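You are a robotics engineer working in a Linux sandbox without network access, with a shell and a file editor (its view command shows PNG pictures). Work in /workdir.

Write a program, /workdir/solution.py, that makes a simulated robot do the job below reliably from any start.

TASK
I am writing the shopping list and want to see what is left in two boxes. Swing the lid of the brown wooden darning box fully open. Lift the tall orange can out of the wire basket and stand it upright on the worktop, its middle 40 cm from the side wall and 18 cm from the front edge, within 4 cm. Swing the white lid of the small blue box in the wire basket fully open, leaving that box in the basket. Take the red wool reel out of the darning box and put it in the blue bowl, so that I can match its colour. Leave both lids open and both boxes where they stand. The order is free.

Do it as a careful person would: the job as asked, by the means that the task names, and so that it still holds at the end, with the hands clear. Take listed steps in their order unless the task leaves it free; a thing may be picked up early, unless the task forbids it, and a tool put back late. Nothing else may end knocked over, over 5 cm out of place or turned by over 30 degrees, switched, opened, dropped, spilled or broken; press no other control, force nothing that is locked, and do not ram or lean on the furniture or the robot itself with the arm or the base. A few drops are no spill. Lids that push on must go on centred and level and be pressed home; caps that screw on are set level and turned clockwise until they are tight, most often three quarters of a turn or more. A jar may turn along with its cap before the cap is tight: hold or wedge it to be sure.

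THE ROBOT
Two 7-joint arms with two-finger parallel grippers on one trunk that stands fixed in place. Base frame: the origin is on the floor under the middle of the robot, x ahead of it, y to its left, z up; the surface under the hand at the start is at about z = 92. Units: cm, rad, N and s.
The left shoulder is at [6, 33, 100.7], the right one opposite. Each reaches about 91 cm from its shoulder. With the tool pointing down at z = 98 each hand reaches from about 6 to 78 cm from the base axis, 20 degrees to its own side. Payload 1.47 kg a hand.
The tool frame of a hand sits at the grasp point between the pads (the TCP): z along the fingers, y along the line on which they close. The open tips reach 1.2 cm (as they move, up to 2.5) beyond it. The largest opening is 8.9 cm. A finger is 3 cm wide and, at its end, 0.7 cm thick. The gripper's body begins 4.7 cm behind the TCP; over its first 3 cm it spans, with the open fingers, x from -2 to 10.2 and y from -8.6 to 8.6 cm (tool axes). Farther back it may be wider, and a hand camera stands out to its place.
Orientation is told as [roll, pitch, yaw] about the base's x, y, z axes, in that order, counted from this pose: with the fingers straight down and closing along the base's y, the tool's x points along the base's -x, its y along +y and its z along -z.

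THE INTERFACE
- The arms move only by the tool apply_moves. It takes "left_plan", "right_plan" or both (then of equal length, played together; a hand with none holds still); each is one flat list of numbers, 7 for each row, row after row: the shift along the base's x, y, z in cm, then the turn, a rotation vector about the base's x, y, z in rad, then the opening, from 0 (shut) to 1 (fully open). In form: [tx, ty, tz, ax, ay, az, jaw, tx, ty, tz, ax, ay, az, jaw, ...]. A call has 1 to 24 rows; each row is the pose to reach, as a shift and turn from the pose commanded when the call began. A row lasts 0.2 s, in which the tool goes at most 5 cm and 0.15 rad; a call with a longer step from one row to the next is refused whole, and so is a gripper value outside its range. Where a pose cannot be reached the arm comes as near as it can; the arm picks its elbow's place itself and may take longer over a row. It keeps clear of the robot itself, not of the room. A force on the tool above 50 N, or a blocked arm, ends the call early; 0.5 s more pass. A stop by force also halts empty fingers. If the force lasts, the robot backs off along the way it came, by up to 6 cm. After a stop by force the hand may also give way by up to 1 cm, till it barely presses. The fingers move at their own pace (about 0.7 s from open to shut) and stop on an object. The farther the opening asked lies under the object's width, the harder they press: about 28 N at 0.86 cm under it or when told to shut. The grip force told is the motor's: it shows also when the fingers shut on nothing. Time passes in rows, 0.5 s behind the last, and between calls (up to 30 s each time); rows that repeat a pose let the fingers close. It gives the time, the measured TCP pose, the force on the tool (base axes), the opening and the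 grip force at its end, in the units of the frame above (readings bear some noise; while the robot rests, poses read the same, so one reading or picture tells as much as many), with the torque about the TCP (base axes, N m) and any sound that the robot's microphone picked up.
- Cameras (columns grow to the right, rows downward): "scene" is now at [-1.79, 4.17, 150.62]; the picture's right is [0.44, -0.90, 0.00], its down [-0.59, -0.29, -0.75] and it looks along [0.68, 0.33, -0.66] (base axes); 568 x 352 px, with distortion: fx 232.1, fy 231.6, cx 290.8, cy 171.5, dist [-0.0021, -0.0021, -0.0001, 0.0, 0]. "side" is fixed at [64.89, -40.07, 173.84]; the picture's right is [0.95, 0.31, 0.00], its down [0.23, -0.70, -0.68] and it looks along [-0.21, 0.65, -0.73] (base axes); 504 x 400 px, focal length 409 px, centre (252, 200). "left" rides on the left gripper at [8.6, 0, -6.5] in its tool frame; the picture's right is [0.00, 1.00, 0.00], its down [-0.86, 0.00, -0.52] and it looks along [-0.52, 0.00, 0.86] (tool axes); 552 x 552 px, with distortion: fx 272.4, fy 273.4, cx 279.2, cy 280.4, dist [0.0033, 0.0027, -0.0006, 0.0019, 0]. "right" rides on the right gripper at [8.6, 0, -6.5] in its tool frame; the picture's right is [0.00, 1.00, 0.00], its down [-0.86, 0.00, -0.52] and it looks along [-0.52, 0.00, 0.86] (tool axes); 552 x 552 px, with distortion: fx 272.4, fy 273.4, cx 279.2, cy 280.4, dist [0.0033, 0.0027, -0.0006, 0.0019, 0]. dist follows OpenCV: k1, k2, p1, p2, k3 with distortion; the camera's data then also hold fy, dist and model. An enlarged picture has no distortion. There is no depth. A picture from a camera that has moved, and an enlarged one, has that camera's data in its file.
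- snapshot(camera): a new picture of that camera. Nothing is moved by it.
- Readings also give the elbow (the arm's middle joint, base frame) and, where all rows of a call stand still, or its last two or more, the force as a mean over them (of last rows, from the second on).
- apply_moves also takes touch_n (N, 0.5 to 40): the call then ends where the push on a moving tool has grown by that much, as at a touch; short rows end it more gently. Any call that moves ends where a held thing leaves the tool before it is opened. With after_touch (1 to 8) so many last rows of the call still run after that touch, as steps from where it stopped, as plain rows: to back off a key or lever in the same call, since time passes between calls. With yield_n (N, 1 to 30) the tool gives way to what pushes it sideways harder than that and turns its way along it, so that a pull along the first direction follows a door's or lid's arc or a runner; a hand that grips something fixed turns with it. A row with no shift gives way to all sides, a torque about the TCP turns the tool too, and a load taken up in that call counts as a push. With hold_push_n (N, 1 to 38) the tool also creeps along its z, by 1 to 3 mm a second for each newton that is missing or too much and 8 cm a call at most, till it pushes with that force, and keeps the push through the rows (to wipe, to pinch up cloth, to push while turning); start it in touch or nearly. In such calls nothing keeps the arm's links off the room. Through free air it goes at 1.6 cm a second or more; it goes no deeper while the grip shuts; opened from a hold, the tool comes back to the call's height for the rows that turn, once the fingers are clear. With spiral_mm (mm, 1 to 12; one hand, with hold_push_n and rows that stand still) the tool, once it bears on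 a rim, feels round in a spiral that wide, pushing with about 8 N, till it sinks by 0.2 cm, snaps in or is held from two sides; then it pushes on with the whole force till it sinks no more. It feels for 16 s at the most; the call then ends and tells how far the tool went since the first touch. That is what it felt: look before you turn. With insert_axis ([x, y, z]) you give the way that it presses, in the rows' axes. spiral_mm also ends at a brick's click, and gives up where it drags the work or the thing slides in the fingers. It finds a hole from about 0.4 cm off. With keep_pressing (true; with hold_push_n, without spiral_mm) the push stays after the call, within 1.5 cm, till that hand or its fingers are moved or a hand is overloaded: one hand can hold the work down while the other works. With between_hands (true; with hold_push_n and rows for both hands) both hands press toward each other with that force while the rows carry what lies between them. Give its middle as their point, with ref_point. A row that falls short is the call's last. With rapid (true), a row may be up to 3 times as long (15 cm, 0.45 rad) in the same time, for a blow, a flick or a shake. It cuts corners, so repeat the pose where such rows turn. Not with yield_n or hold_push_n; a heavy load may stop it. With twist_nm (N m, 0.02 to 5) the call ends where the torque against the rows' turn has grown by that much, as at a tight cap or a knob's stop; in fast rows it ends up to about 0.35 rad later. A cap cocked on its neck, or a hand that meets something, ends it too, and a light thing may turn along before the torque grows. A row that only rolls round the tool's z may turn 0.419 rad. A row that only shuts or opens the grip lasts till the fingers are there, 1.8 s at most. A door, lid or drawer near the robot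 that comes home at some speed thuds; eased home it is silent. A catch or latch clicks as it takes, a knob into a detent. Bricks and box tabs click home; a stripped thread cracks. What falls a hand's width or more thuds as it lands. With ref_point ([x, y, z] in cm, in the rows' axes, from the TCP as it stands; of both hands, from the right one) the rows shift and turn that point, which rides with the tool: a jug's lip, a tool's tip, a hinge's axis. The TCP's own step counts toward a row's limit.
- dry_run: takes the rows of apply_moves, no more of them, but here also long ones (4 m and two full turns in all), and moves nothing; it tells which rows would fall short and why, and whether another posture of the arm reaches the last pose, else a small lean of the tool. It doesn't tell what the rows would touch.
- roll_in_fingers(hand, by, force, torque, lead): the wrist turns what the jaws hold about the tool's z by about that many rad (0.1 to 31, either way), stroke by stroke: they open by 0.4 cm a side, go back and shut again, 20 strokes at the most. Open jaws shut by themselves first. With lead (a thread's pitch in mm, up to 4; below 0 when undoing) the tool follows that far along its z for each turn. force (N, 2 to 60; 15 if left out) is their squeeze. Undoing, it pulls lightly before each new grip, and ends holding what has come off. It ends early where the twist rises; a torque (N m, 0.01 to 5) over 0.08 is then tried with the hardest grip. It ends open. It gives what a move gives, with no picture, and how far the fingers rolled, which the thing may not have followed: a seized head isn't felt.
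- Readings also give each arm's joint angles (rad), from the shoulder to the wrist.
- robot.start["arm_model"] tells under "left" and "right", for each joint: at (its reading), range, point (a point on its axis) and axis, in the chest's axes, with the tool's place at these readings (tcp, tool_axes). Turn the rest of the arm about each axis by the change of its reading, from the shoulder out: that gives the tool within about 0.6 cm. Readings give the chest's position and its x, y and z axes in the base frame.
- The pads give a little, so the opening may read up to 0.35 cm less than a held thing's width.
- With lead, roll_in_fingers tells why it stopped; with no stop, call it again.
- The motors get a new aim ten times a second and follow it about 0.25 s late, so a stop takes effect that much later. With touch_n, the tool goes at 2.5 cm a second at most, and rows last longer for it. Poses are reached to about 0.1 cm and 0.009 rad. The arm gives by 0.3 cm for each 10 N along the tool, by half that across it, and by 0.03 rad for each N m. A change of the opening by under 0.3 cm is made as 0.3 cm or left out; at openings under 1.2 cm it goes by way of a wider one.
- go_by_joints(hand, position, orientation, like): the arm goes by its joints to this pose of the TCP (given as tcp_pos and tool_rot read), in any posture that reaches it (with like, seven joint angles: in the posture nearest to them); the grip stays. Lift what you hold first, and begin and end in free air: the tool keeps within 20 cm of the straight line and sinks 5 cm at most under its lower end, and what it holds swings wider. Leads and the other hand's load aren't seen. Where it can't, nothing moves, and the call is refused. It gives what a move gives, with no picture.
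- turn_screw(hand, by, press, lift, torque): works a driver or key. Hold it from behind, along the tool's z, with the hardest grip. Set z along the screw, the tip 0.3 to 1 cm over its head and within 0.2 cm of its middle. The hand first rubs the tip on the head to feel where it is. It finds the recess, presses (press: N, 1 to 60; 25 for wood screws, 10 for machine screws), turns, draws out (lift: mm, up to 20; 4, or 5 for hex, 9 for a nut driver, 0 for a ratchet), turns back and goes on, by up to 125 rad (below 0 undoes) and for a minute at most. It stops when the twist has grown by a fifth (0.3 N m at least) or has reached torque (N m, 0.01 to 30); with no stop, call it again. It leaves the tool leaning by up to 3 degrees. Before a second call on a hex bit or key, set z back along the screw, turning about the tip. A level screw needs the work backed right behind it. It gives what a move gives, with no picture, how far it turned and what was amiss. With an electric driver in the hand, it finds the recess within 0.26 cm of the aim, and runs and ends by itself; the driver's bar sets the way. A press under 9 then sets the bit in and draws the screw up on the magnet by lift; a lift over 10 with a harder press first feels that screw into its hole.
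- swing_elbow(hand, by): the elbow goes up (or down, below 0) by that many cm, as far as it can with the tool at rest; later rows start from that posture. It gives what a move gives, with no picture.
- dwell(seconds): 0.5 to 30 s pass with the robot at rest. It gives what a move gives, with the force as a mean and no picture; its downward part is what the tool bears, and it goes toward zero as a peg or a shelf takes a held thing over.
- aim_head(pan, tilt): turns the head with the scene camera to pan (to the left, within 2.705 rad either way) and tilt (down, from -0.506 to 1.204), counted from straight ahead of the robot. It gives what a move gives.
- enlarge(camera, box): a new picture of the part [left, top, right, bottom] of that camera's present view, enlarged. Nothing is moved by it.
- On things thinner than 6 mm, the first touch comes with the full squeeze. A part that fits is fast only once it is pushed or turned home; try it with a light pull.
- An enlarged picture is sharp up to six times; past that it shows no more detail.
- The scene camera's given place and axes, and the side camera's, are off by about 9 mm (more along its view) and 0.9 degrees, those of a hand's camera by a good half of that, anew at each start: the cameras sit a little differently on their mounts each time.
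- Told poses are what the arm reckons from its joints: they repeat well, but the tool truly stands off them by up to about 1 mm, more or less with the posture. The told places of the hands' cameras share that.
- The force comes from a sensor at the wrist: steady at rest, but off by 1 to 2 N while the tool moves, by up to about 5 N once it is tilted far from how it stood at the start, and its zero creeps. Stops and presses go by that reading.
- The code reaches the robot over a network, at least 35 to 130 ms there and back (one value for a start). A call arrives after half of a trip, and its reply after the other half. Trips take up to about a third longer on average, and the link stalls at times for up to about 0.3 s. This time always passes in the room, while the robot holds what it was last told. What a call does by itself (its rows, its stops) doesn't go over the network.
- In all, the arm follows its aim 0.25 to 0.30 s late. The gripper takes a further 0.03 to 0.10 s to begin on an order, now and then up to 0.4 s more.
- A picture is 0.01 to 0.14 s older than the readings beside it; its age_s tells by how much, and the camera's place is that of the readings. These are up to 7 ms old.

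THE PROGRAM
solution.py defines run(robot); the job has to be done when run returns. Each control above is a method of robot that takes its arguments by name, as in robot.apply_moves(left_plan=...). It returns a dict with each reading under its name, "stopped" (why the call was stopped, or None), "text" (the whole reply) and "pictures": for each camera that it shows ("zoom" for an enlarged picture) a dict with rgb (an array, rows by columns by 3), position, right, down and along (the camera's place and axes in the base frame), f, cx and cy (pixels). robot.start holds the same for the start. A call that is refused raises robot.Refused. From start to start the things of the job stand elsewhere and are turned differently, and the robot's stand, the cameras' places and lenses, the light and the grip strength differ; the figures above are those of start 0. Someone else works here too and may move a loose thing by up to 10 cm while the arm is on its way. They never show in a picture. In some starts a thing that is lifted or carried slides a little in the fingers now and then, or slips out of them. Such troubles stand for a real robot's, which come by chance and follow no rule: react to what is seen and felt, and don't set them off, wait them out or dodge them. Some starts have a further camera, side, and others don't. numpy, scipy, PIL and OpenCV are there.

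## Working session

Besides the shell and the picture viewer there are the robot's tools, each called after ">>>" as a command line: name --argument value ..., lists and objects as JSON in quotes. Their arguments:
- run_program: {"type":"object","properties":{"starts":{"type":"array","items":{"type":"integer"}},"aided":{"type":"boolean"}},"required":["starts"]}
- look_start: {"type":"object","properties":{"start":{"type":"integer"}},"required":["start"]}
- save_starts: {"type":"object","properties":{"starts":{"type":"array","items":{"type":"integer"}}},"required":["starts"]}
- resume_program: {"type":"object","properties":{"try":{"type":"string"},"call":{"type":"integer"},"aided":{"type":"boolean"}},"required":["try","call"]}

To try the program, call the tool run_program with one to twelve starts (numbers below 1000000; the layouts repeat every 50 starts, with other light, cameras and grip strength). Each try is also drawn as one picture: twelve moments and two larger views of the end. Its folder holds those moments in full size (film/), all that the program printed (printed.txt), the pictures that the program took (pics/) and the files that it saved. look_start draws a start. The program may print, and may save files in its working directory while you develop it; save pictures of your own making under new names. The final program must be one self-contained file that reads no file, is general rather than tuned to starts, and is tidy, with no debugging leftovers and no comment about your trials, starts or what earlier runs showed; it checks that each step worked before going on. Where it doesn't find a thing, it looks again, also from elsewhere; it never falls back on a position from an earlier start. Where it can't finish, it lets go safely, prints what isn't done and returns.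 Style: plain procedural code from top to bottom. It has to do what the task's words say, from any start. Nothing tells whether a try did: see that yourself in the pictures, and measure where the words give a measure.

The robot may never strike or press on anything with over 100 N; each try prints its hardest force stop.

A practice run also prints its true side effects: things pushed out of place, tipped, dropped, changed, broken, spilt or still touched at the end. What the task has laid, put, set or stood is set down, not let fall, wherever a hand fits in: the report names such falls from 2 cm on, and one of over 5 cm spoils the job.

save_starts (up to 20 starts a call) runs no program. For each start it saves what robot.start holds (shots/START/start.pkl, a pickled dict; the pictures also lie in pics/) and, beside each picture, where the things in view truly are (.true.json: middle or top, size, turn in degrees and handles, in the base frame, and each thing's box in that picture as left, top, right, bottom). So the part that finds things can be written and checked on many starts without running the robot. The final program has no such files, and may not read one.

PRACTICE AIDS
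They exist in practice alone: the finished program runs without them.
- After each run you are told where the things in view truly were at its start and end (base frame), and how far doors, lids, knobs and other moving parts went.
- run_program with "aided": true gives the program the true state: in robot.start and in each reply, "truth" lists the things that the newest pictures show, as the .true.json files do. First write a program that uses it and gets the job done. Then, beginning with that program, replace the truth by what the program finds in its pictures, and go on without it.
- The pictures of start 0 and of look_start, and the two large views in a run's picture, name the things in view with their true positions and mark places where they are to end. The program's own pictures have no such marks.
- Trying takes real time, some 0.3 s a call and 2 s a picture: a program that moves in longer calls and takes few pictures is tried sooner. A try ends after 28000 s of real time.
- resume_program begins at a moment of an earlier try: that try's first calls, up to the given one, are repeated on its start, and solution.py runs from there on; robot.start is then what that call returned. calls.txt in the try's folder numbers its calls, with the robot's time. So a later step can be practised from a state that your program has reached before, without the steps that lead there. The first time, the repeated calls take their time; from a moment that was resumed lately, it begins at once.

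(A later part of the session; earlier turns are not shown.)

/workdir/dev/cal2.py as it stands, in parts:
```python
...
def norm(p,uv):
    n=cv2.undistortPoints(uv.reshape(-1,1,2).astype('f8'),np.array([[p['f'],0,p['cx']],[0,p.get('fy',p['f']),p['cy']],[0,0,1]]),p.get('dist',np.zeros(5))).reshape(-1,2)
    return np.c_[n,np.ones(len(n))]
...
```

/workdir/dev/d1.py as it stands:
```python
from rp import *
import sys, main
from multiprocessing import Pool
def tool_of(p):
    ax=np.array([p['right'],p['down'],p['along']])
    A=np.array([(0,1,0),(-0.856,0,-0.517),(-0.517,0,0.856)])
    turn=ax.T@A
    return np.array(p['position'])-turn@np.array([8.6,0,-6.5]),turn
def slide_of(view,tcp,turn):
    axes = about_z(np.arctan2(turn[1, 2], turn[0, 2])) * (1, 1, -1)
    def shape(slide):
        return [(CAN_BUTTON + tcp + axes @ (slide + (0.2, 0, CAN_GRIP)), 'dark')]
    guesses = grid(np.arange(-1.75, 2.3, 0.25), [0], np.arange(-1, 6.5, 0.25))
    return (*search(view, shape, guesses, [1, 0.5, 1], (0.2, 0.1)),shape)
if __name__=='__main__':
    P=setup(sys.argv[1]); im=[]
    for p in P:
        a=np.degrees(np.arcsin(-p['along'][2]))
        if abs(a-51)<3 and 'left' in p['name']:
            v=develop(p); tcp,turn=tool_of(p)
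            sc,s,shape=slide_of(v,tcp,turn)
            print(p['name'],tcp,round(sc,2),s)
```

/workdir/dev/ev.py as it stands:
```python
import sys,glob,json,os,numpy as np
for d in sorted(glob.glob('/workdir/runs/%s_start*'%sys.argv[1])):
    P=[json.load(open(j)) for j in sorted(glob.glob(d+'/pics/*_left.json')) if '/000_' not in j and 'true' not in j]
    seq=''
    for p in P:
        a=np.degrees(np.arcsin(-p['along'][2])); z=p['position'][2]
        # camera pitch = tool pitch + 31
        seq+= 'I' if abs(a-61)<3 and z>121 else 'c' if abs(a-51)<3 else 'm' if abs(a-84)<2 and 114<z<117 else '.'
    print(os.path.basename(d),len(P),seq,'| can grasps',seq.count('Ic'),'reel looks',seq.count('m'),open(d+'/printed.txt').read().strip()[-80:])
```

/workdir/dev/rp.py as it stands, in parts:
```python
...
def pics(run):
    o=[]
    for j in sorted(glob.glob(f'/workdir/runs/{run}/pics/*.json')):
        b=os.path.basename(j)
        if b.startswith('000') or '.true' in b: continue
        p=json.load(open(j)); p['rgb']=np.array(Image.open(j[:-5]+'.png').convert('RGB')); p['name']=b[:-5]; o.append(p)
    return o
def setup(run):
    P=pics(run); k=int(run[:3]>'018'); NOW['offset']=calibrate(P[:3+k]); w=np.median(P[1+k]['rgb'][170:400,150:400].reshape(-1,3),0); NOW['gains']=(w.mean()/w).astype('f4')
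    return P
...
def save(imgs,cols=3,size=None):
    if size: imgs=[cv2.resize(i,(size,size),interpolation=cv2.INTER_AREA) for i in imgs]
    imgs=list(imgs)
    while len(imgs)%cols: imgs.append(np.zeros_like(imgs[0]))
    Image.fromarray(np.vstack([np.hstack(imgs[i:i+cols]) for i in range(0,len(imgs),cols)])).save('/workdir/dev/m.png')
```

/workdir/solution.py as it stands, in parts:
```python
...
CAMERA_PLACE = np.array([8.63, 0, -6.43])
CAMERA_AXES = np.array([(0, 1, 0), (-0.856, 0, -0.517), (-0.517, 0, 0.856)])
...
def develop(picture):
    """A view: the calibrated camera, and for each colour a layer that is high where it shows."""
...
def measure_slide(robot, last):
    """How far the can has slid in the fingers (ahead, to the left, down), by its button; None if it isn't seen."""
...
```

>>> run_program --starts '[191,192,194,195,196,197,198,199,200,201,202,203]'

```text
start 191: the program ran to its end; ended at 190 s after 152 calls; force stops 0; side effects: none; picture: runs/032_start191/film.png
truly, at the start (base frame, cm): darning box lid middle [43.0, 8.0, 99.4], turned to -0.0 degrees (shut 0.0, open 105.0); deodorant can middle [71.0, 52.1, 102.5], turned -40.0 degrees; corner worktop top [50.0, 20.0, 92.0], turned -90.0 degrees; cotton bud box lid middle [63.5, 58.9, 99.9], turned to 24.3 degrees (shut 0.0, open 110.0); wool bowl top [57.4, 28.0, 92.5], turned -90.0 degrees; darning box middle [43.4, 8.0, 95.5], turned -90.0 degrees; wool bowl middle [57.4, 28.0, 94.0], turned -90.0 degrees
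truly, at the end (base frame, cm): darning box lid middle [53.3, 7.9, 106.7], turned to 105.0 degrees (shut 0.0, open 105.0); deodorant can middle [45.1, 29.6, 102.1], turned -19.0 degrees; corner worktop top [50.0, 20.0, 92.0], turned -90.0 degrees; cotton bud box lid middle [70.1, 59.1, 101.6], turned to 109.9 degrees (shut 0.0, open 110.0); darning wool reel middle [57.4, 27.9, 93.3], turned -104.0 degrees; wool bowl top [57.4, 28.0, 92.5], turned -90.0 degrees; deodorant can button middle [45.1, 29.6, 113.0], slid to -0.0 (shut 0.0, open 0.3); darning box middle [43.5, 8.0, 95.5], turned -90.0 degrees; darning wool reel middle [40.4, 10.6, 93.3], turned 58.0 degrees; darning wool reel middle [40.4, 5.1, 93.3], turned -19.0 degrees; darning wool reel middle [46.7, 10.5, 93.3], turned -122.0 degrees; darning wool reel middle [46.8, 5.3, 93.3], turned -14.0 degrees; darning wool reel middle [40.2, 16.4, 93.3], turned -123.0 degrees; darning wool reel middle [46.8, 16.3, 93.3], turned -41.0 degrees; darning wool reel middle [46.6, -0.5, 93.3], turned -140.0 degrees; wool bowl middle [57.4, 28.0, 94.0], turned -90.0 degrees
truly, parts that move: darning box lid turns from 0 (shut) to 105 (open) degrees: -0 at the start, -0 to 105 on the way, 105 at the end; cotton bud box lid turns from 0 (shut) to 110 (open) degrees: 24.3 at the start, 24.3 to 110 on the way, 109.9 at the end; deodorant can button slides from 0 (shut) to 3 (open) mm: -0 at the start, -0 to -0 on the way, -0 at the end; air freshener can button slides from 0 (shut) to 3 (open) mm: -0 at the start, -0 to -0 on the way, -0 at the end; hand soap bottle pump slides from 0 (shut) to 13 (open) mm: -0 at the start, -0 to -0 on the way, -0 at the end
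Done.

start 192: the program ran to its end; ended at 187 s after 152 calls; force stops 0; side effects: none; picture: runs/032_start192/film.png
truly, at the start (base frame, cm): darning box lid middle [49.2, 8.0, 99.4], turned to -0.0 degrees (shut 0.0, open 105.0); deodorant can middle [77.2, 52.1, 102.5], turned -40.0 degrees; corner worktop top [50.0, 20.0, 92.0], turned -90.0 degrees; cotton bud box lid middle [69.7, 58.9, 99.9], turned to 24.3 degrees (shut 0.0, open 110.0); wool bowl top [63.6, 28.0, 92.5], turned -90.0 degrees; darning box middle [49.6, 8.0, 95.5], turned -90.0 degrees
truly, at the end (base frame, cm): darning box lid middle [59.5, 8.0, 106.7], turned to 105.0 degrees (shut 0.0, open 105.0); deodorant can middle [44.5, 29.8, 102.1], turned -28.0 degrees; corner worktop top [50.0, 20.0, 92.0], turned -90.0 degrees; cotton bud box lid middle [76.1, 59.0, 101.6], turned to 110.0 degrees (shut 0.0, open 110.0); darning wool reel middle [63.6, 28.2, 93.3], turned -104.0 degrees; wool bowl top [63.6, 28.0, 92.5], turned -90.0 degrees; deodorant can button middle [44.5, 29.8, 113.0], slid to -0.0 (shut 0.0, open 0.3); darning box middle [49.8, 8.0, 95.5], turned -90.0 degrees; darning wool reel middle [46.6, 10.5, 93.3], turned 58.0 degrees; darning wool reel middle [46.6, 5.1, 93.3], turned -19.0 degrees; darning wool reel middle [52.9, 10.5, 93.3], turned -122.0 degrees; darning wool reel middle [53.0, 5.3, 93.3], turned -14.0 degrees; darning wool reel middle [46.4, 16.3, 93.3], turned -123.0 degrees; darning wool reel middle [53.0, 16.3, 93.3], turned -41.0 degrees; darning wool reel middle [52.9, -0.5, 93.3], turned -140.0 degrees; wool bowl middle [63.6, 28.0, 94.0], turned -90.0 degrees
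truly, parts that move: darning box lid turns from 0 (shut) to 105 (open) degrees: -0 at the start, -0 to 105 on the way, 105 at the end; cotton bud box lid turns from 0 (shut) to 110 (open) degrees: 24.3 at the start, 24.3 to 110 on the way, 110 at the end; deodorant can button slides from 0 (shut) to 3 (open) mm: -0 at the start, -0 to -0 on the way, -0 at the end; hand soap bottle pump slides from 0 (shut) to 13 (open) mm: -0 at the start, -0 to -0 on the way, -0 at the end; air freshener can button slides from 0 (shut) to 3 (open) mm: -0 at the start, -0 to -0 on the way, -0 at the end
Done.

start 194: the program ran to its end; ended at 177 s after 139 calls; force stops 0; side effects: none; picture: runs/032_start194/film.png
truly, at the start (base frame, cm): darning box lid middle [44.8, 8.0, 99.4], turned to -0.0 degrees (shut 0.0, open 105.0); deodorant can middle [72.8, 52.1, 102.5], turned -40.0 degrees; corner worktop top [50.0, 20.0, 92.0], turned -90.0 degrees; cotton bud box lid middle [65.3, 58.9, 99.9], turned to 24.3 degrees (shut 0.0, open 110.0); wool bowl top [59.2, 28.0, 92.5], turned -90.0 degrees; darning box middle [45.2, 8.0, 95.5], turned -90.0 degrees
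truly, at the end (base frame, cm): darning box lid middle [55.1, 7.9, 106.7], turned to 105.0 degrees (shut 0.0, open 105.0); deodorant can middle [44.7, 29.7, 102.1], turned -27.0 degrees; corner worktop top [50.0, 20.0, 92.0], turned -90.0 degrees; cotton bud box lid middle [71.9, 59.0, 101.6], turned to 110.0 degrees (shut 0.0, open 110.0); darning wool reel middle [59.1, 28.3, 93.3], turned -104.0 degrees; wool bowl top [59.2, 28.0, 92.5], turned -90.0 degrees; deodorant can button middle [44.7, 29.7, 113.0], slid to -0.0 (shut 0.0, open 0.3); darning box middle [45.4, 8.0, 95.5], turned -90.0 degrees; darning wool reel middle [42.2, 10.6, 93.3], turned 58.0 degrees; darning wool reel middle [42.2, 5.2, 93.3], turned -19.0 degrees; darning wool reel middle [48.5, 10.6, 93.3], turned -122.0 degrees; darning wool reel middle [48.6, 5.4, 93.3], turned -14.0 degrees; darning wool reel middle [42.1, 16.4, 93.3], turned -123.0 degrees; darning wool reel middle [48.6, 16.3, 93.3], turned -41.0 degrees; darning wool reel middle [48.5, -0.5, 93.3], turned -140.0 degrees; wool bowl middle [59.2, 28.0, 94.0], turned -90.0 degrees
truly, parts that move: darning box lid turns from 0 (shut) to 105 (open) degrees: -0 at the start, -0 to 105 on the way, 105 at the end; cotton bud box lid turns from 0 (shut) to 110 (open) degrees: 24.3 at the start, 24.3 to 110 on the way, 110 at the end; deodorant can button slides from 0 (shut) to 3 (open) mm: -0 at the start, -0 to -0 on the way, -0 at the end; air freshener can button slides from 0 (shut) to 3 (open) mm: -0 at the start, -0 to -0 on the way, -0 at the end; hand soap bottle pump slides from 0 (shut) to 13 (open) mm: -0 at the start, -0 to -0 on the way, -0 at the end
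Done.

start 195: the program ran to its end; ended at 182 s after 139 calls; force stops 0; side effects: none; picture: runs/032_start195/film.png
truly, at the start (base frame, cm): darning box lid middle [39.2, 8.0, 99.4], turned to -0.0 degrees (shut 0.0, open 105.0); deodorant can middle [67.2, 52.1, 102.5], turned -40.0 degrees; corner worktop top [45.0, 20.0, 92.0], turned -90.0 degrees; cotton bud box lid middle [59.7, 58.9, 99.9], turned to 24.3 degrees (shut 0.0, open 110.0); wool bowl top [53.6, 28.0, 92.5], turned -90.0 degrees; darning box middle [39.6, 8.0, 95.5], turned -90.0 degrees
truly, at the end (base frame, cm): darning box lid middle [49.5, 7.9, 106.7], turned to 105.0 degrees (shut 0.0, open 105.0); deodorant can middle [40.1, 29.8, 102.1], turned -28.0 degrees; corner worktop top [45.0, 20.0, 92.0], turned -90.0 degrees; cotton bud box lid middle [66.4, 59.1, 101.6], turned to 110.0 degrees (shut 0.0, open 110.0); darning wool reel middle [53.5, 27.9, 93.3], turned -104.0 degrees; wool bowl top [53.6, 28.0, 92.5], turned -90.0 degrees; deodorant can button middle [40.1, 29.8, 113.0], slid to -0.0 (shut 0.0, open 0.3); darning box middle [39.8, 8.0, 95.5], turned -90.0 degrees; darning wool reel middle [36.6, 10.5, 93.3], turned 58.0 degrees; darning wool reel middle [36.6, 5.1, 93.3], turned -19.0 degrees; darning wool reel middle [42.9, 10.5, 93.3], turned -122.0 degrees; darning wool reel middle [43.0, 5.3, 93.3], turned -14.0 degrees; darning wool reel middle [36.4, 16.3, 93.3], turned -123.0 degrees; darning wool reel middle [43.0, 16.3, 93.3], turned -41.0 degrees; darning wool reel middle [42.9, -0.5, 93.3], turned -140.0 degrees; wool bowl middle [53.6, 28.0, 94.0], turned -90.0 degrees
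truly, parts that move: darning box lid turns from 0 (shut) to 105 (open) degrees: -0 at the start, -0 to 105 on the way, 105 at the end; cotton bud box lid turns from 0 (shut) to 110 (open) degrees: 24.3 at the start, 24.3 to 110 on the way, 110 at the end; deodorant can button slides from 0 (shut) to 3 (open) mm: -0 at the start, -0 to -0 on the way, -0 at the end; air freshener can button slides from 0 (shut) to 3 (open) mm: -0 at the start, -0 to -0 on the way, -0 at the end; hand soap bottle pump slides from 0 (shut) to 13 (open) mm: -0 at the start, -0 to -0 on the way, -0 at the end
Done.

start 196: the program ran to its end; ended at 191 s after 141 calls; force stops 0; side effects: none; picture: runs/032_start196/film.png
truly, at the start (base frame, cm): darning box lid middle [56.6, 7.8, 99.4], turned to -0.0 degrees (shut 0.0, open 105.0); deodorant can middle [84.6, 51.9, 102.5], turned -40.0 degrees; corner worktop top [55.0, 25.0, 92.0], turned -90.0 degrees; cotton bud box lid middle [77.1, 58.7, 99.9], turned to 24.3 degrees (shut 0.0, open 110.0); wool bowl top [71.0, 27.8, 92.5], turned -90.0 degrees; darning box middle [57.0, 7.8, 95.5], turned -90.0 degrees
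truly, at the end (base frame, cm): darning box lid middle [67.0, 7.7, 106.7], turned to 105.0 degrees (shut 0.0, open 105.0); deodorant can middle [49.8, 34.6, 102.1], turned -28.0 degrees; corner worktop top [55.0, 25.0, 92.0], turned -90.0 degrees; cotton bud box lid middle [83.7, 58.8, 101.6], turned to 110.0 degrees (shut 0.0, open 110.0); darning wool reel middle [70.9, 28.0, 93.3], turned -104.0 degrees; wool bowl top [71.0, 27.8, 92.5], turned -90.0 degrees; deodorant can button middle [49.8, 34.6, 113.0], slid to -0.0 (shut 0.0, open 0.3); darning box middle [57.2, 7.8, 95.5], turned -90.0 degrees; darning wool reel middle [54.1, 10.4, 93.3], turned 58.0 degrees; darning wool reel middle [54.0, 5.0, 93.3], turned -19.0 degrees; darning wool reel middle [60.4, 10.4, 93.3], turned -122.0 degrees; darning wool reel middle [60.4, 5.2, 93.3], turned -14.0 degrees; darning wool reel middle [53.9, 16.2, 93.3], turned -123.0 degrees; darning wool reel middle [60.4, 16.1, 93.3], turned -41.0 degrees; darning wool reel middle [60.3, -0.7, 93.3], turned -140.0 degrees; hand soap bottle pump middle [90.2, 7.3, 108.4], slid to -0.0 (shut 0.0, open 1.3)
truly, parts that move: darning box lid turns from 0 (shut) to 105 (open) degrees: -0 at the start, -0 to 105 on the way, 105 at the end; cotton bud box lid turns from 0 (shut) to 110 (open) degrees: 24.3 at the start, 24.3 to 110 on the way, 110 at the end; hand soap bottle pump slides from 0 (shut) to 13 (open) mm: -0 at the start, -0 to -0 on the way, -0 at the end; deodorant can button slides from 0 (shut) to 3 (open) mm: -0 at the start, -0 to -0 on the way, -0 at the end; tap lever turns from 0 (shut) to 28 (open) degrees: -0 at the start, -0 to -0 on the way, -0 at the end; air freshener can button slides from 0 (shut)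 to 3 (open) mm: -0 at the start, -0 to -0 on the way, -0 at the end
Done.

start 197: the program ran to its end; ended at 182 s after 141 calls; force stops 0; side effects: none; picture: runs/032_start197/film.png
truly, at the start (base frame, cm): darning box lid middle [47.0, 13.0, 99.4], turned to -0.0 degrees (shut 0.0, open 105.0); deodorant can middle [75.0, 57.1, 102.5], turned -40.0 degrees; corner worktop top [50.0, 25.0, 92.0], turned -90.0 degrees; cotton bud box lid middle [67.5, 63.9, 99.9], turned to 24.3 degrees (shut 0.0, open 110.0); wool bowl top [61.4, 33.0, 92.5], turned -90.0 degrees; darning box middle [47.4, 13.0, 95.5], turned -90.0 degrees; deodorant can button middle [75.0, 57.1, 113.4], slid to -0.0 (shut 0.0, open 0.3); wool bowl middle [61.4, 33.0, 94.0], turned -90.0 degrees
truly, at the end (base frame, cm): darning box lid middle [57.3, 13.0, 106.7], turned to 105.0 degrees (shut 0.0, open 105.0); deodorant can middle [44.9, 35.1, 102.1], turned -28.0 degrees; corner worktop top [50.0, 25.0, 92.0], turned -90.0 degrees; cotton bud box lid middle [74.0, 64.0, 101.6], turned to 110.0 degrees (shut 0.0, open 110.0); darning wool reel middle [61.4, 33.0, 93.3], turned -103.0 degrees; wool bowl top [61.4, 33.0, 92.5], turned -90.0 degrees; deodorant can button middle [44.9, 35.1, 113.0], slid to -0.0 (shut 0.0, open 0.3); darning box middle [47.6, 13.0, 95.5], turned -90.0 degrees; darning wool reel middle [44.4, 15.6, 93.3], turned 58.0 degrees; darning wool reel middle [44.4, 10.2, 93.3], turned -19.0 degrees; darning wool reel middle [50.7, 15.6, 93.3], turned -122.0 degrees; darning wool reel middle [50.8, 10.4, 93.3], turned -14.0 degrees; darning wool reel middle [44.3, 21.4, 93.3], turned -123.0 degrees; darning wool reel middle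 [50.8, 21.3, 93.3], turned -41.0 degrees; darning wool reel middle [50.7, 4.5, 93.3], turned -140.0 degrees; wool bowl middle [61.4, 33.0, 94.0], turned -90.0 degrees
truly, parts that move: darning box lid turns from 0 (shut) to 105 (open) degrees: -0 at the start, -0 to 105 on the way, 105 at the end; cotton bud box lid turns from 0 (shut) to 110 (open) degrees: 24.3 at the start, 24.3 to 110 on the way, 110 at the end; deodorant can button slides from 0 (shut) to 3 (open) mm: -0 at the start, -0 to -0 on the way, -0 at the end; hand soap bottle pump slides from 0 (shut) to 13 (open) mm: -0 at the start, -0 to -0 on the way, -0 at the end; air freshener can button slides from 0 (shut) to 3 (open) mm: -0 at the start, -0 to -0 on the way, -0 at the end
Done.

start 198: the program ran to its end; ended at 187 s after 139 calls; force stops 0; side effects: none; picture: runs/032_start198/film.png
truly, at the start (base frame, cm): darning box lid middle [51.6, 0.3, 99.4], turned to -0.0 degrees (shut 0.0, open 105.0); deodorant can middle [79.6, 44.4, 102.5], turned -40.0 degrees; corner worktop top [50.0, 20.0, 92.0], turned -90.0 degrees; cotton bud box lid middle [72.1, 51.2, 99.9], turned to 24.3 degrees (shut 0.0, open 110.0); wool bowl top [66.0, 20.3, 92.5], turned -90.0 degrees; darning box middle [52.0, 0.3, 95.5], turned -90.0 degrees
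truly, at the end (base frame, cm): darning box lid middle [61.9, 0.3, 106.7], turned to 105.0 degrees (shut 0.0, open 105.0); deodorant can middle [44.7, 30.0, 102.1], turned -23.0 degrees; corner worktop top [50.0, 20.0, 92.0], turned -90.0 degrees; cotton bud box lid middle [78.7, 51.3, 101.6], turned to 110.0 degrees (shut 0.0, open 110.0); darning wool reel middle [66.0, 20.5, 93.3], turned -103.0 degrees; wool bowl top [66.0, 20.3, 92.5], turned -90.0 degrees; darning box middle [52.2, 0.3, 95.5], turned -90.0 degrees; deodorant can button middle [44.7, 30.0, 113.0], slid to -0.0 (shut 0.0, open 0.3); darning wool reel middle [49.0, 2.8, 93.3], turned 58.0 degrees; darning wool reel middle [49.0, -2.6, 93.3], turned -19.0 degrees; darning wool reel middle [55.3, 2.8, 93.3], turned -122.0 degrees; darning wool reel middle [55.4, -2.3, 93.3], turned -14.0 degrees; darning wool reel middle [48.8, 8.6, 93.3], turned -123.0 degrees; darning wool reel middle [55.4, 8.6, 93.3], turned -41.0 degrees; darning wool reel middle [55.3, -8.2, 93.3], turned -140.0 degrees; hand soap bottle pump middle [85.2, 2.3, 108.4], slid to -0.0 (shut 0.0, open 1.3)
truly, parts that move: darning box lid turns from 0 (shut) to 105 (open) degrees: -0 at the start, -0 to 105 on the way, 105 at the end; cotton bud box lid turns from 0 (shut) to 110 (open) degrees: 24.3 at the start, 24.2 to 110 on the way, 110 at the end; deodorant can button slides from 0 (shut) to 3 (open) mm: -0 at the start, -0 to -0 on the way, -0 at the end; hand soap bottle pump slides from 0 (shut) to 13 (open) mm: -0 at the start, -0 to -0 on the way, -0 at the end; tap lever turns from 0 (shut) to 28 (open) degrees: -0 at the start, -0 to -0 on the way, -0 at the end; air freshener can button slides from 0 (shut) to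 3 (open) mm: -0 at the start, -0 to -0 on the way, -0 at the end
Done.

start 199: the program ran to its end; ended at 170 s after 139 calls; force stops 0; side effects: none; picture: runs/032_start199/film.png
truly, at the start (base frame, cm): darning box lid middle [51.6, 0.3, 99.4], turned to -0.0 degrees (shut 0.0, open 105.0); deodorant can middle [79.6, 44.4, 102.5], turned -40.0 degrees; corner worktop top [50.0, 20.0, 92.0], turned -90.0 degrees; cotton bud box lid middle [72.1, 51.2, 99.9], turned to 24.3 degrees (shut 0.0, open 110.0); wool bowl top [66.0, 20.3, 92.5], turned -90.0 degrees; darning box middle [52.0, 0.3, 95.5], turned -90.0 degrees
truly, at the end (base frame, cm): darning box lid middle [62.0, 0.2, 106.7], turned to 105.0 degrees (shut 0.0, open 105.0); deodorant can middle [44.7, 29.9, 102.1], turned -27.0 degrees; corner worktop top [50.0, 20.0, 92.0], turned -90.0 degrees; cotton bud box lid middle [78.7, 51.3, 101.6], turned to 110.0 degrees (shut 0.0, open 110.0); darning wool reel middle [65.9, 20.6, 93.3], turned -103.0 degrees; wool bowl top [66.0, 20.3, 92.5], turned -90.0 degrees; darning box middle [52.2, 0.3, 95.5], turned -90.0 degrees; deodorant can button middle [44.7, 29.9, 113.0], slid to -0.0 (shut 0.0, open 0.3); darning wool reel middle [49.1, 2.9, 93.3], turned 58.0 degrees; darning wool reel middle [49.0, -2.5, 93.3], turned -19.0 degrees; darning wool reel middle [55.4, 2.8, 93.3], turned -122.0 degrees; darning wool reel middle [55.4, -2.3, 93.3], turned -14.0 degrees; darning wool reel middle [48.9, 8.7, 93.3], turned -123.0 degrees; darning wool reel middle [55.4, 8.6, 93.3], turned -41.0 degrees; darning wool reel middle [55.3, -8.2, 93.3], turned -140.0 degrees; hand soap bottle pump middle [85.2, 2.3, 108.4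], slid to -0.0 (shut 0.0, open 1.3)
truly, parts that move: darning box lid turns from 0 (shut) to 105 (open) degrees: -0 at the start, -0 to 105 on the way, 105 at the end; cotton bud box lid turns from 0 (shut) to 110 (open) degrees: 24.3 at the start, 24.3 to 110 on the way, 110 at the end; deodorant can button slides from 0 (shut) to 3 (open) mm: -0 at the start, -0 to -0 on the way, -0 at the end; hand soap bottle pump slides from 0 (shut) to 13 (open) mm: -0 at the start, -0 to -0 on the way, -0 at the end; tap lever turns from 0 (shut) to 28 (open) degrees: -0 at the start, -0 to -0 on the way, -0 at the end; air freshener can button slides from 0 (shut) to 3 (open) mm: -0 at the start, -0 to -0 on the way, -0 at the end
Done.

start 200: the program ran to its end; ended at 182 s after 143 calls; force stops 0; side effects: none; picture: runs/032_start200/film.png
truly, at the start (base frame, cm): darning box lid middle [51.6, 4.0, 99.4], turned to -0.0 degrees (shut 0.0, open 105.0); deodorant can middle [79.6, 48.1, 102.5], turned -40.0 degrees; corner worktop top [50.0, 20.0, 92.0], turned -90.0 degrees; cotton bud box lid middle [72.1, 54.9, 99.9], turned to 24.3 degrees (shut 0.0, open 110.0); wool bowl top [66.0, 24.0, 92.5], turned -90.0 degrees; darning box middle [52.0, 4.0, 95.5], turned -90.0 degrees
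truly, at the end (base frame, cm): darning box lid middle [61.9, 4.0, 106.7], turned to 105.0 degrees (shut 0.0, open 105.0); deodorant can middle [44.6, 29.6, 102.1], turned -28.0 degrees; corner worktop top [50.0, 20.0, 92.0], turned -90.0 degrees; cotton bud box lid middle [78.7, 55.1, 101.6], turned to 110.0 degrees (shut 0.0, open 110.0); darning wool reel middle [66.1, 24.1, 93.3], turned -103.0 degrees; wool bowl top [66.0, 24.0, 92.5], turned -90.0 degrees; deodorant can button middle [44.6, 29.6, 113.0], slid to -0.0 (shut 0.0, open 0.3); darning box middle [52.1, 4.0, 95.5], turned -90.0 degrees; darning wool reel middle [49.0, 6.6, 93.3], turned 58.0 degrees; darning wool reel middle [49.0, 1.1, 93.3], turned -19.0 degrees; darning wool reel middle [55.3, 6.6, 93.3], turned -122.0 degrees; darning wool reel middle [55.3, 1.4, 93.3], turned -14.0 degrees; darning wool reel middle [48.8, 12.3, 93.3], turned -123.0 degrees; darning wool reel middle [55.3, 12.3, 93.3], turned -41.0 degrees; darning wool reel middle [55.2, -4.5, 93.3], turned -140.0 degrees; hand soap bottle pump middle [85.2, 2.3, 108.4], slid to -0.0 (shut 0.0, open 1.3)
truly, parts that move: darning box lid turns from 0 (shut) to 105 (open) degrees: -0 at the start, -0 to 105 on the way, 105 at the end; cotton bud box lid turns from 0 (shut) to 110 (open) degrees: 24.3 at the start, 24.3 to 110 on the way, 110 at the end; deodorant can button slides from 0 (shut) to 3 (open) mm: -0 at the start, -0 to -0 on the way, -0 at the end; hand soap bottle pump slides from 0 (shut) to 13 (open) mm: -0 at the start, -0 to -0 on the way, -0 at the end; air freshener can button slides from 0 (shut) to 3 (open) mm: -0 at the start, -0 to -0 on the way, -0 at the end
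Done.

start 201: the program ran to its end; ended at 185 s after 141 calls; force stops 0; side effects: none; picture: runs/032_start201/film.png
truly, at the start (base frame, cm): darning box lid middle [48.5, 13.0, 99.4], turned to -0.0 degrees (shut 0.0, open 105.0); deodorant can middle [76.5, 57.1, 102.5], turned -40.0 degrees; corner worktop top [55.0, 25.0, 92.0], turned -90.0 degrees; cotton bud box lid middle [69.0, 63.9, 99.9], turned to 24.3 degrees (shut 0.0, open 110.0); wool bowl top [62.9, 33.0, 92.5], turned -90.0 degrees; darning box middle [48.9, 13.0, 95.5], turned -90.0 degrees
truly, at the end (base frame, cm): darning box lid middle [58.9, 12.9, 106.7], turned to 105.0 degrees (shut 0.0, open 105.0); deodorant can middle [49.6, 34.7, 102.1], turned -27.0 degrees; corner worktop top [55.0, 25.0, 92.0], turned -90.0 degrees; cotton bud box lid middle [75.6, 64.0, 101.6], turned to 110.0 degrees (shut 0.0, open 110.0); darning wool reel middle [62.8, 33.1, 93.3], turned -104.0 degrees; wool bowl top [62.9, 33.0, 92.5], turned -90.0 degrees; deodorant can button middle [49.6, 34.7, 113.0], slid to -0.0 (shut 0.0, open 0.3); darning box middle [49.1, 13.0, 95.5], turned -90.0 degrees; darning wool reel middle [46.0, 15.6, 93.3], turned 58.0 degrees; darning wool reel middle [45.9, 10.1, 93.3], turned -19.0 degrees; darning wool reel middle [52.3, 15.5, 93.3], turned -122.0 degrees; darning wool reel middle [52.3, 10.3, 93.3], turned -14.0 degrees; darning wool reel middle [45.8, 21.3, 93.3], turned -123.0 degrees; darning wool reel middle [52.3, 21.3, 93.3], turned -41.0 degrees; darning wool reel middle [52.2, 4.5, 93.3], turned -140.0 degrees; wool bowl middle [62.9, 33.0, 94.0], turned -90.0 degrees
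truly, parts that move: darning box lid turns from 0 (shut) to 105 (open) degrees: -0 at the start, -0 to 105 on the way, 105 at the end; cotton bud box lid turns from 0 (shut) to 110 (open) degrees: 24.3 at the start, 24.3 to 110 on the way, 110 at the end; deodorant can button slides from 0 (shut) to 3 (open) mm: -0 at the start, -0 to -0 on the way, -0 at the end; hand soap bottle pump slides from 0 (shut) to 13 (open) mm: -0 at the start, -0 to -0 on the way, -0 at the end; air freshener can button slides from 0 (shut) to 3 (open) mm: -0 at the start, -0 to -0 on the way, -0 at the end
Done.

start 202: the program ran to its end; ended at 192 s after 146 calls; force stops 0; side effects: none; picture: runs/032_start202/film.png
truly, at the start (base frame, cm): darning box lid middle [36.1, 3.0, 99.4], turned to -0.0 degrees (shut 0.0, open 105.0); deodorant can middle [64.1, 47.1, 102.5], turned -40.0 degrees; corner worktop top [45.0, 15.0, 92.0], turned -90.0 degrees; cotton bud box lid middle [56.6, 53.9, 99.9], turned to 24.3 degrees (shut 0.0, open 110.0); wool bowl top [50.5, 23.0, 92.5], turned -90.0 degrees; deodorant can button middle [64.1, 47.1, 113.4], slid to -0.0 (shut 0.0, open 0.3); darning box middle [36.5, 3.0, 95.5], turned -90.0 degrees; cotton bud box middle [55.9, 53.9, 94.8], turned -89.0 degrees; air freshener can button middle [69.0, 46.9, 103.4], slid to -0.0 (shut 0.0, open 0.3); wool bowl middle [50.5, 23.0, 94.0], turned -90.0 degrees; wire basket middle [61.0, 52.8, 94.3], turned -90.0 degrees; air freshener can middle [69.0, 46.9, 97.5], turned -40.0 degrees
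truly, at the end (base frame, cm): darning box lid middle [46.4, 3.0, 106.7], turned to 105.0 degrees (shut 0.0, open 105.0); deodorant can middle [39.7, 24.8, 102.1], turned -28.0 degrees; corner worktop top [45.0, 15.0, 92.0], turned -90.0 degrees; cotton bud box lid middle [63.1, 54.0, 101.6], turned to 110.0 degrees (shut 0.0, open 110.0); darning wool reel middle [50.5, 23.2, 93.3], turned -104.0 degrees; wool bowl top [50.5, 23.0, 92.5], turned -90.0 degrees; deodorant can button middle [39.7, 24.8, 113.0], slid to -0.0 (shut 0.0, open 0.3); darning box middle [36.6, 3.0, 95.5], turned -90.0 degrees; darning wool reel middle [33.5, 5.6, 93.3], turned 58.0 degrees; darning wool reel middle [33.4, 0.2, 93.3], turned -19.0 degrees; darning wool reel middle [39.8, 5.6, 93.3], turned -122.0 degrees; darning wool reel middle [39.9, 0.4, 93.3], turned -14.0 degrees; darning wool reel middle [33.3, 11.4, 93.3], turned -123.0 degrees; darning wool reel middle [39.9, 11.3, 93.3], turned -41.0 degrees; darning wool reel middle [39.7, -5.5, 93.3], turned -140.0 degrees; wool bowl middle [50.5, 23.0, 94.0], turned -90.0 degrees
truly, parts that move: darning box lid turns from 0 (shut) to 105 (open) degrees: -0 at the start, -0 to 105 on the way, 105 at the end; cotton bud box lid turns from 0 (shut) to 110 (open) degrees: 24.3 at the start, 24.3 to 110 on the way, 110 at the end; deodorant can button slides from 0 (shut) to 3 (open) mm: -0 at the start, -0 to -0 on the way, -0 at the end; air freshener can button slides from 0 (shut) to 3 (open) mm: -0 at the start, -0 to -0 on the way, -0 at the end; hand soap bottle pump slides from 0 (shut) to 13 (open) mm: -0 at the start, -0 to -0 on the way, -0 at the end
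Done.

start 203: the program ran to its end; ended at 176 s after 139 calls; force stops 0; side effects: none; picture: runs/032_start203/film.png
truly, at the start (base frame, cm): darning box lid middle [51.6, 0.5, 99.4], turned to -0.0 degrees (shut 0.0, open 105.0); deodorant can middle [79.6, 44.6, 102.5], turned -40.0 degrees; corner worktop top [50.0, 20.0, 92.0], turned -90.0 degrees; cotton bud box lid middle [72.1, 51.4, 99.9], turned to 24.3 degrees (shut 0.0, open 110.0); wool bowl top [66.0, 20.5, 92.5], turned -90.0 degrees; darning box middle [52.0, 0.5, 95.5], turned -90.0 degrees
truly, at the end (base frame, cm): darning box lid middle [61.9, 0.4, 106.7], turned to 105.0 degrees (shut 0.0, open 105.0); deodorant can middle [44.9, 30.3, 102.1], turned -28.0 degrees; corner worktop top [50.0, 20.0, 92.0], turned -90.0 degrees; cotton bud box lid middle [78.6, 51.5, 101.6], turned to 110.0 degrees (shut 0.0, open 110.0); darning wool reel middle [66.0, 20.6, 93.3], turned -103.0 degrees; wool bowl top [66.0, 20.5, 92.5], turned -90.0 degrees; darning box middle [52.2, 0.5, 95.5], turned -90.0 degrees; deodorant can button middle [44.9, 30.3, 113.0], slid to -0.0 (shut 0.0, open 0.3); darning wool reel middle [49.0, 3.1, 93.3], turned 58.0 degrees; darning wool reel middle [49.0, -2.3, 93.3], turned -19.0 degrees; darning wool reel middle [55.3, 3.0, 93.3], turned -122.0 degrees; darning wool reel middle [55.4, -2.2, 93.3], turned -14.0 degrees; darning wool reel middle [48.9, 8.9, 93.3], turned -123.0 degrees; darning wool reel middle [55.4, 8.8, 93.3], turned -41.0 degrees; darning wool reel middle [55.3, -8.0, 93.3], turned -140.0 degrees; hand soap bottle pump middle [85.2, 2.3, 108.4], slid to -0.0 (shut 0.0, open 1.3)
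truly, parts that move: darning box lid turns from 0 (shut) to 105 (open) degrees: -0 at the start, -0 to 105 on the way, 105 at the end; cotton bud box lid turns from 0 (shut) to 110 (open) degrees: 24.3 at the start, 24.3 to 110 on the way, 110 at the end; deodorant can button slides from 0 (shut) to 3 (open) mm: -0 at the start, -0 to -0 on the way, -0 at the end; hand soap bottle pump slides from 0 (shut) to 13 (open) mm: -0 at the start, -0 to -0 on the way, -0 at the end; tap lever turns from 0 (shut) to 28 (open) degrees: -0 at the start, -0 to -0 on the way, -0 at the end; air freshener can button slides from 0 (shut) to 3 (open) mm: -0 at the start, -0 to -0 on the way, -0 at the end
Done.
```

```bash
cd /workdir && for r in 031 032; do python dev/ev.py $r; done | awk '{print $1,$7,$10,$11}' | tr '\n' ';'; echo; md5sum solution.py runs/032_start203/solution.py; cd dev && cat > d8.py <<'EOF'
from d1 import *
def exact(p):
    turn=np.array([p['right'],p['down'],p['along']]).T@CAMERA_AXES
    return np.array(p['position'])-turn@CAMERA_PLACE,turn
def one(run):
    P=setup(run); out=[]; prevI=False; bowl=None; slid=[]
    for i,p in enumerate(P):
        a=np.degrees(np.arcsin(-p['along'][2])); z=p['position'][2]
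        if abs(a-51)<3 and 'left' in p['name']:
            if bowl is None: bowl=P[i-2]['rgb']
            if not prevI:
                v=develop(p); tcp,turn=exact(p)
                main.look=lambda robot: v; main.pose=lambda: (tcp,turn)
                s=main.measure_slide(None,np.zeros(3))
                if s is None or np.linalg.norm(s)>0.6:
                    out.append((run,p['name'],tcp,s)); slid.append(p['rgb'][200:520,120:440])
        prevI=abs(a-61)<3 and z>121
    return out,bowl,slid
if __name__=='__main__':
    runs=[os.path.basename(d) for r in ('031','032') for d in sorted(glob.glob(f'/workdir/runs/{r}_start*'))]
    with Pool(2) as pool: R=pool.map(one,runs,1)
    for o,_,_ in R:
        for x in o: print(*x)
    save([np.ascontiguousarray(b[150:400,150:400]) for _,b,_ in R]+[np.ascontiguousarray(s) for _,_,S in R for s in S[:1]],8,170)
EOF
OMP_NUM_THREADS=1 python d8.py
```

```text
031_start178 1 2 Done.;031_start180 1 2 Done.;031_start181 1 2 Done.;031_start182 1 2 Done.;031_start183 1 2 Done.;031_start185 1 2 Done.;031_start186 1 2 Done.;031_start188 1 2 Done.;031_start189 1 2 Done.;031_start190 1 2 Done.;031_start228 1 2 Done.;031_start237 1 2 Done.;032_start191 2 2 Done.;032_start192 1 3 Done.;032_start194 1 2 Done.;032_start195 1 2 Done.;032_start196 1 2 Done.;032_start197 1 2 Done.;032_start198 1 2 Done.;032_start199 1 2 Done.;032_start200 1 2 Done.;032_start201 1 2 Done.;032_start202 1 3 Done.;032_start203 1 2 Done.;
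8c2a95c82f685ef93237758ddc78d017  solution.py
8c2a95c82f685ef93237758ddc78d017  runs/032_start203/solution.py
032_start191 097_left [ 71.1   42.93 111.47] None
```

View /workdir/dev/m.png

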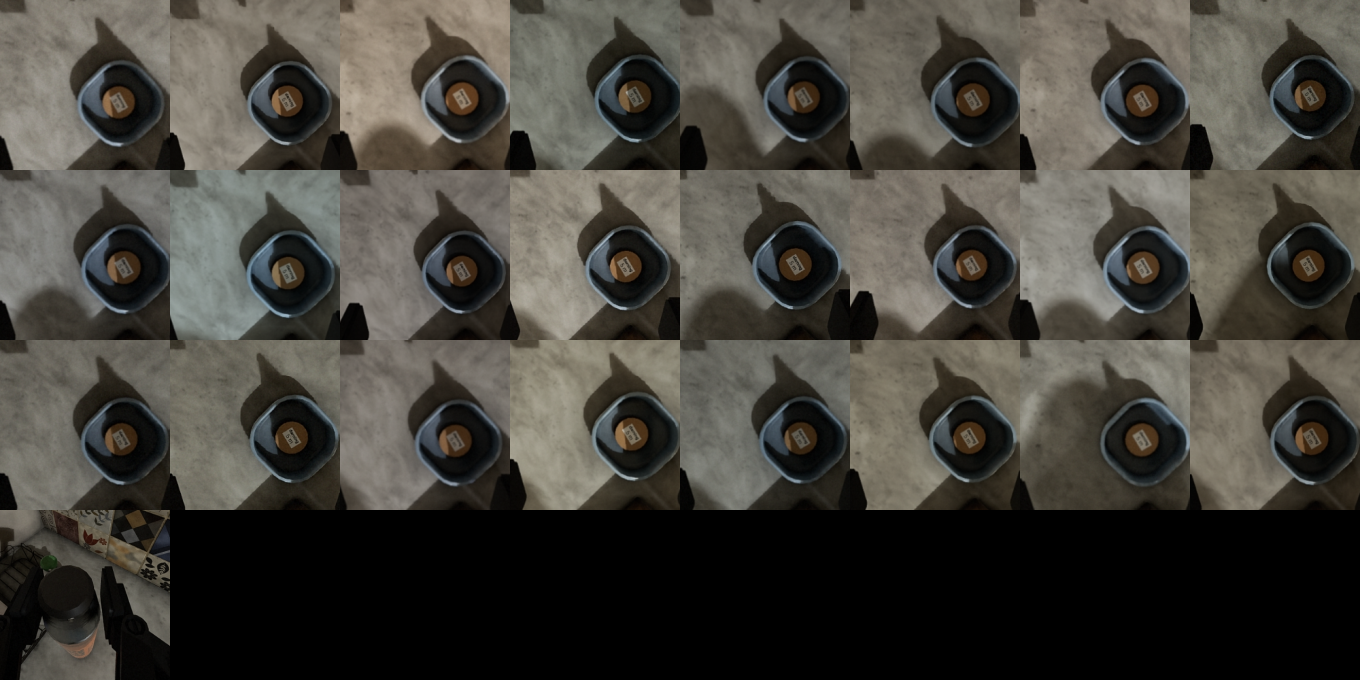

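View /workdir/runs/032_start191/film.png

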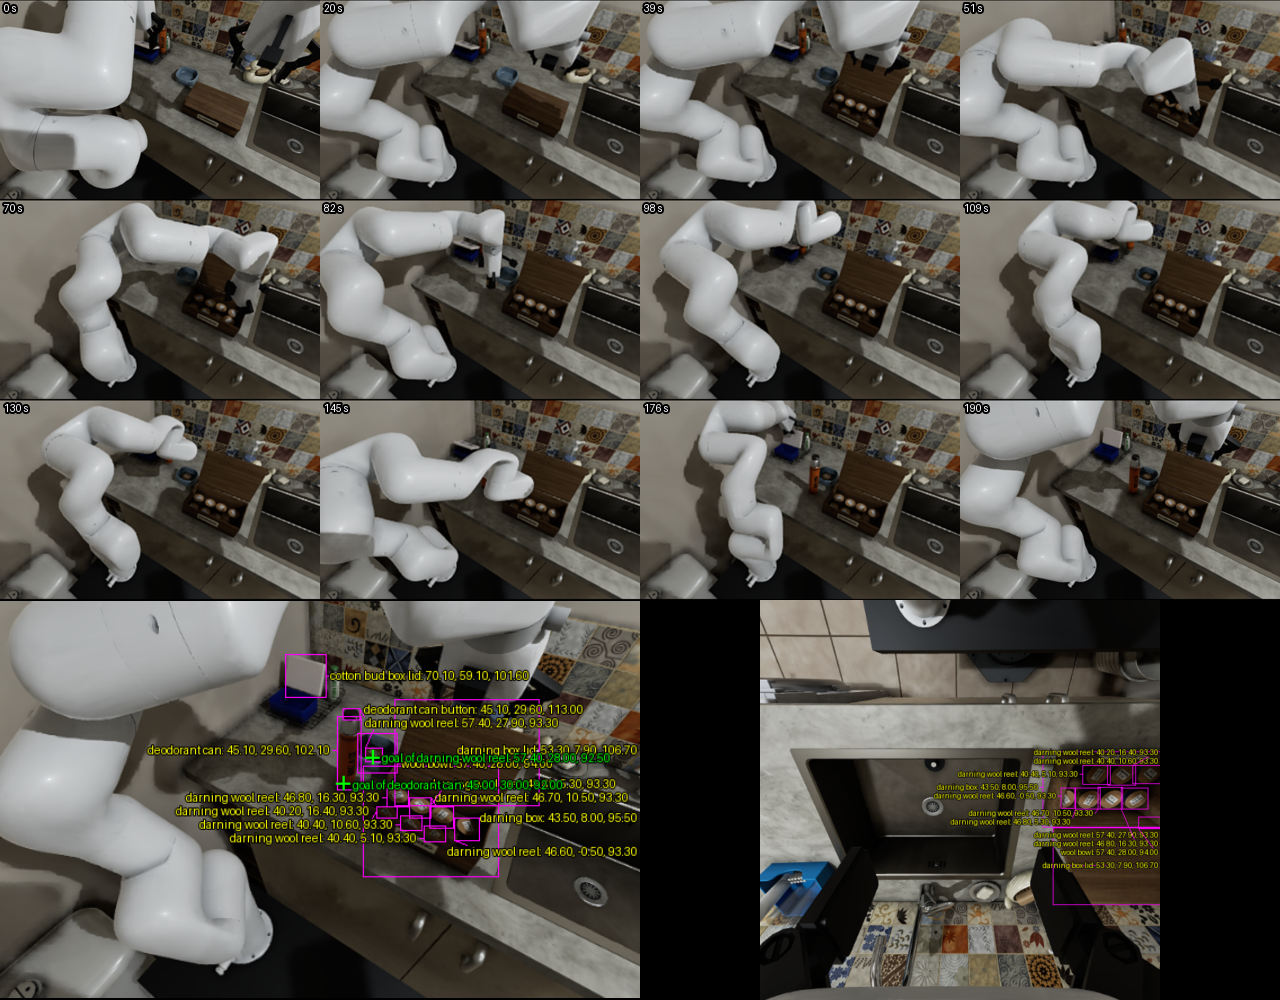

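```bash
cd /workdir/dev && sed -n 684,690p ../solution.py; sed -n 859,873p ../solution.py; cat > d9.py <<'EOF'
from rp import *
im=[]
for d in sorted(glob.glob('/workdir/runs/03[12]_start*')):
    P=pics(os.path.basename(d))
    m=[i for i,p in enumerate(P) if 'left' in p['name'] and abs(np.degrees(np.arcsin(-p['along'][2]))-84)<2 and 114<p['position'][2]<117][-1]
    p=[q for q in P[m+1:] if 'left' in q['name']][0]
    im.append(np.ascontiguousarray((255*(p['rgb'][260:500,160:400]/255)**0.7).astype('u1')))
save(im,8,160)
EOF
python d9.py
```

```text
def shows_red(view, reel):
    """Whether the lifted reel has red wool anywhere on its side."""
    side = np.vstack([ring(WOOL_RADIUS, z, 72) for z in np.arange(-2, 0.5, 0.1)])
    side = side[side[:, :2] @ (view['eye'] - reel)[:2] > 0] + reel
    return np.nanpercentile(sample(view['red'], project(view, side)), 93) > 0.4


def lift_reel(robot, scene, held, check_colour):
    """Lifts the gripped reel above the box's rim; one that turns out not to be red goes back."""
    here, turn = pose()
    foot = here + turn @ held
    lifted = foot - 3 * turn[:, 2]
    if not all(carry_reel(robot, held, place, turn, step=1.5) for place in (lifted, at(lifted, OVER_BOX))):
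        return False
    if not check_colour or shows_red(look(robot), at(lifted, OVER_BOX + REEL_HEIGHT)):
        return True
    scene['put back'].append(foot)
    if carry_reel(robot, held, lifted, turn):
        put_reel_down(robot, held, foot, turn)
    return False
```

View /workdir/dev/m.png

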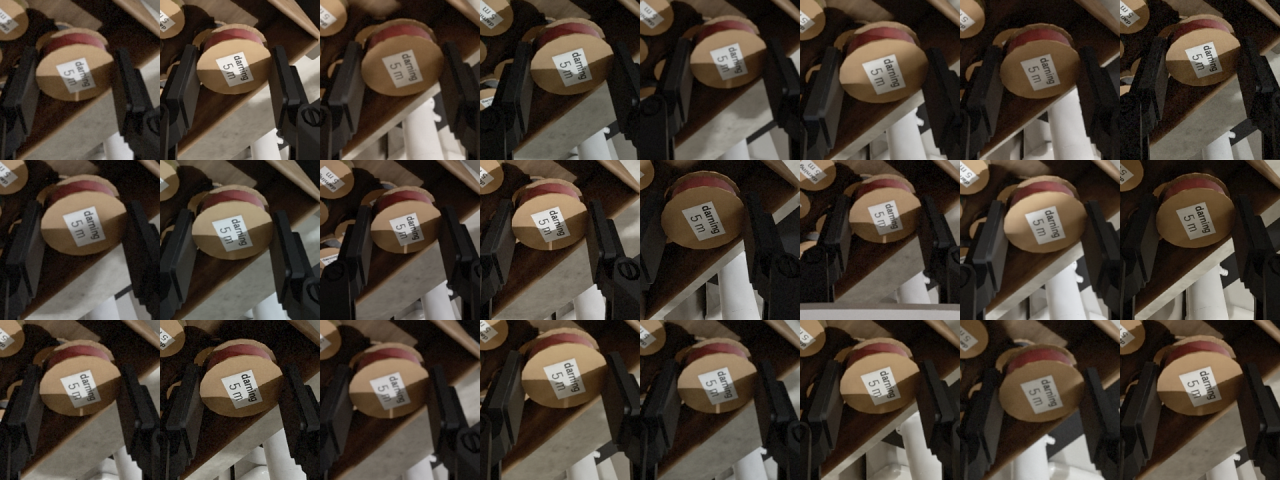

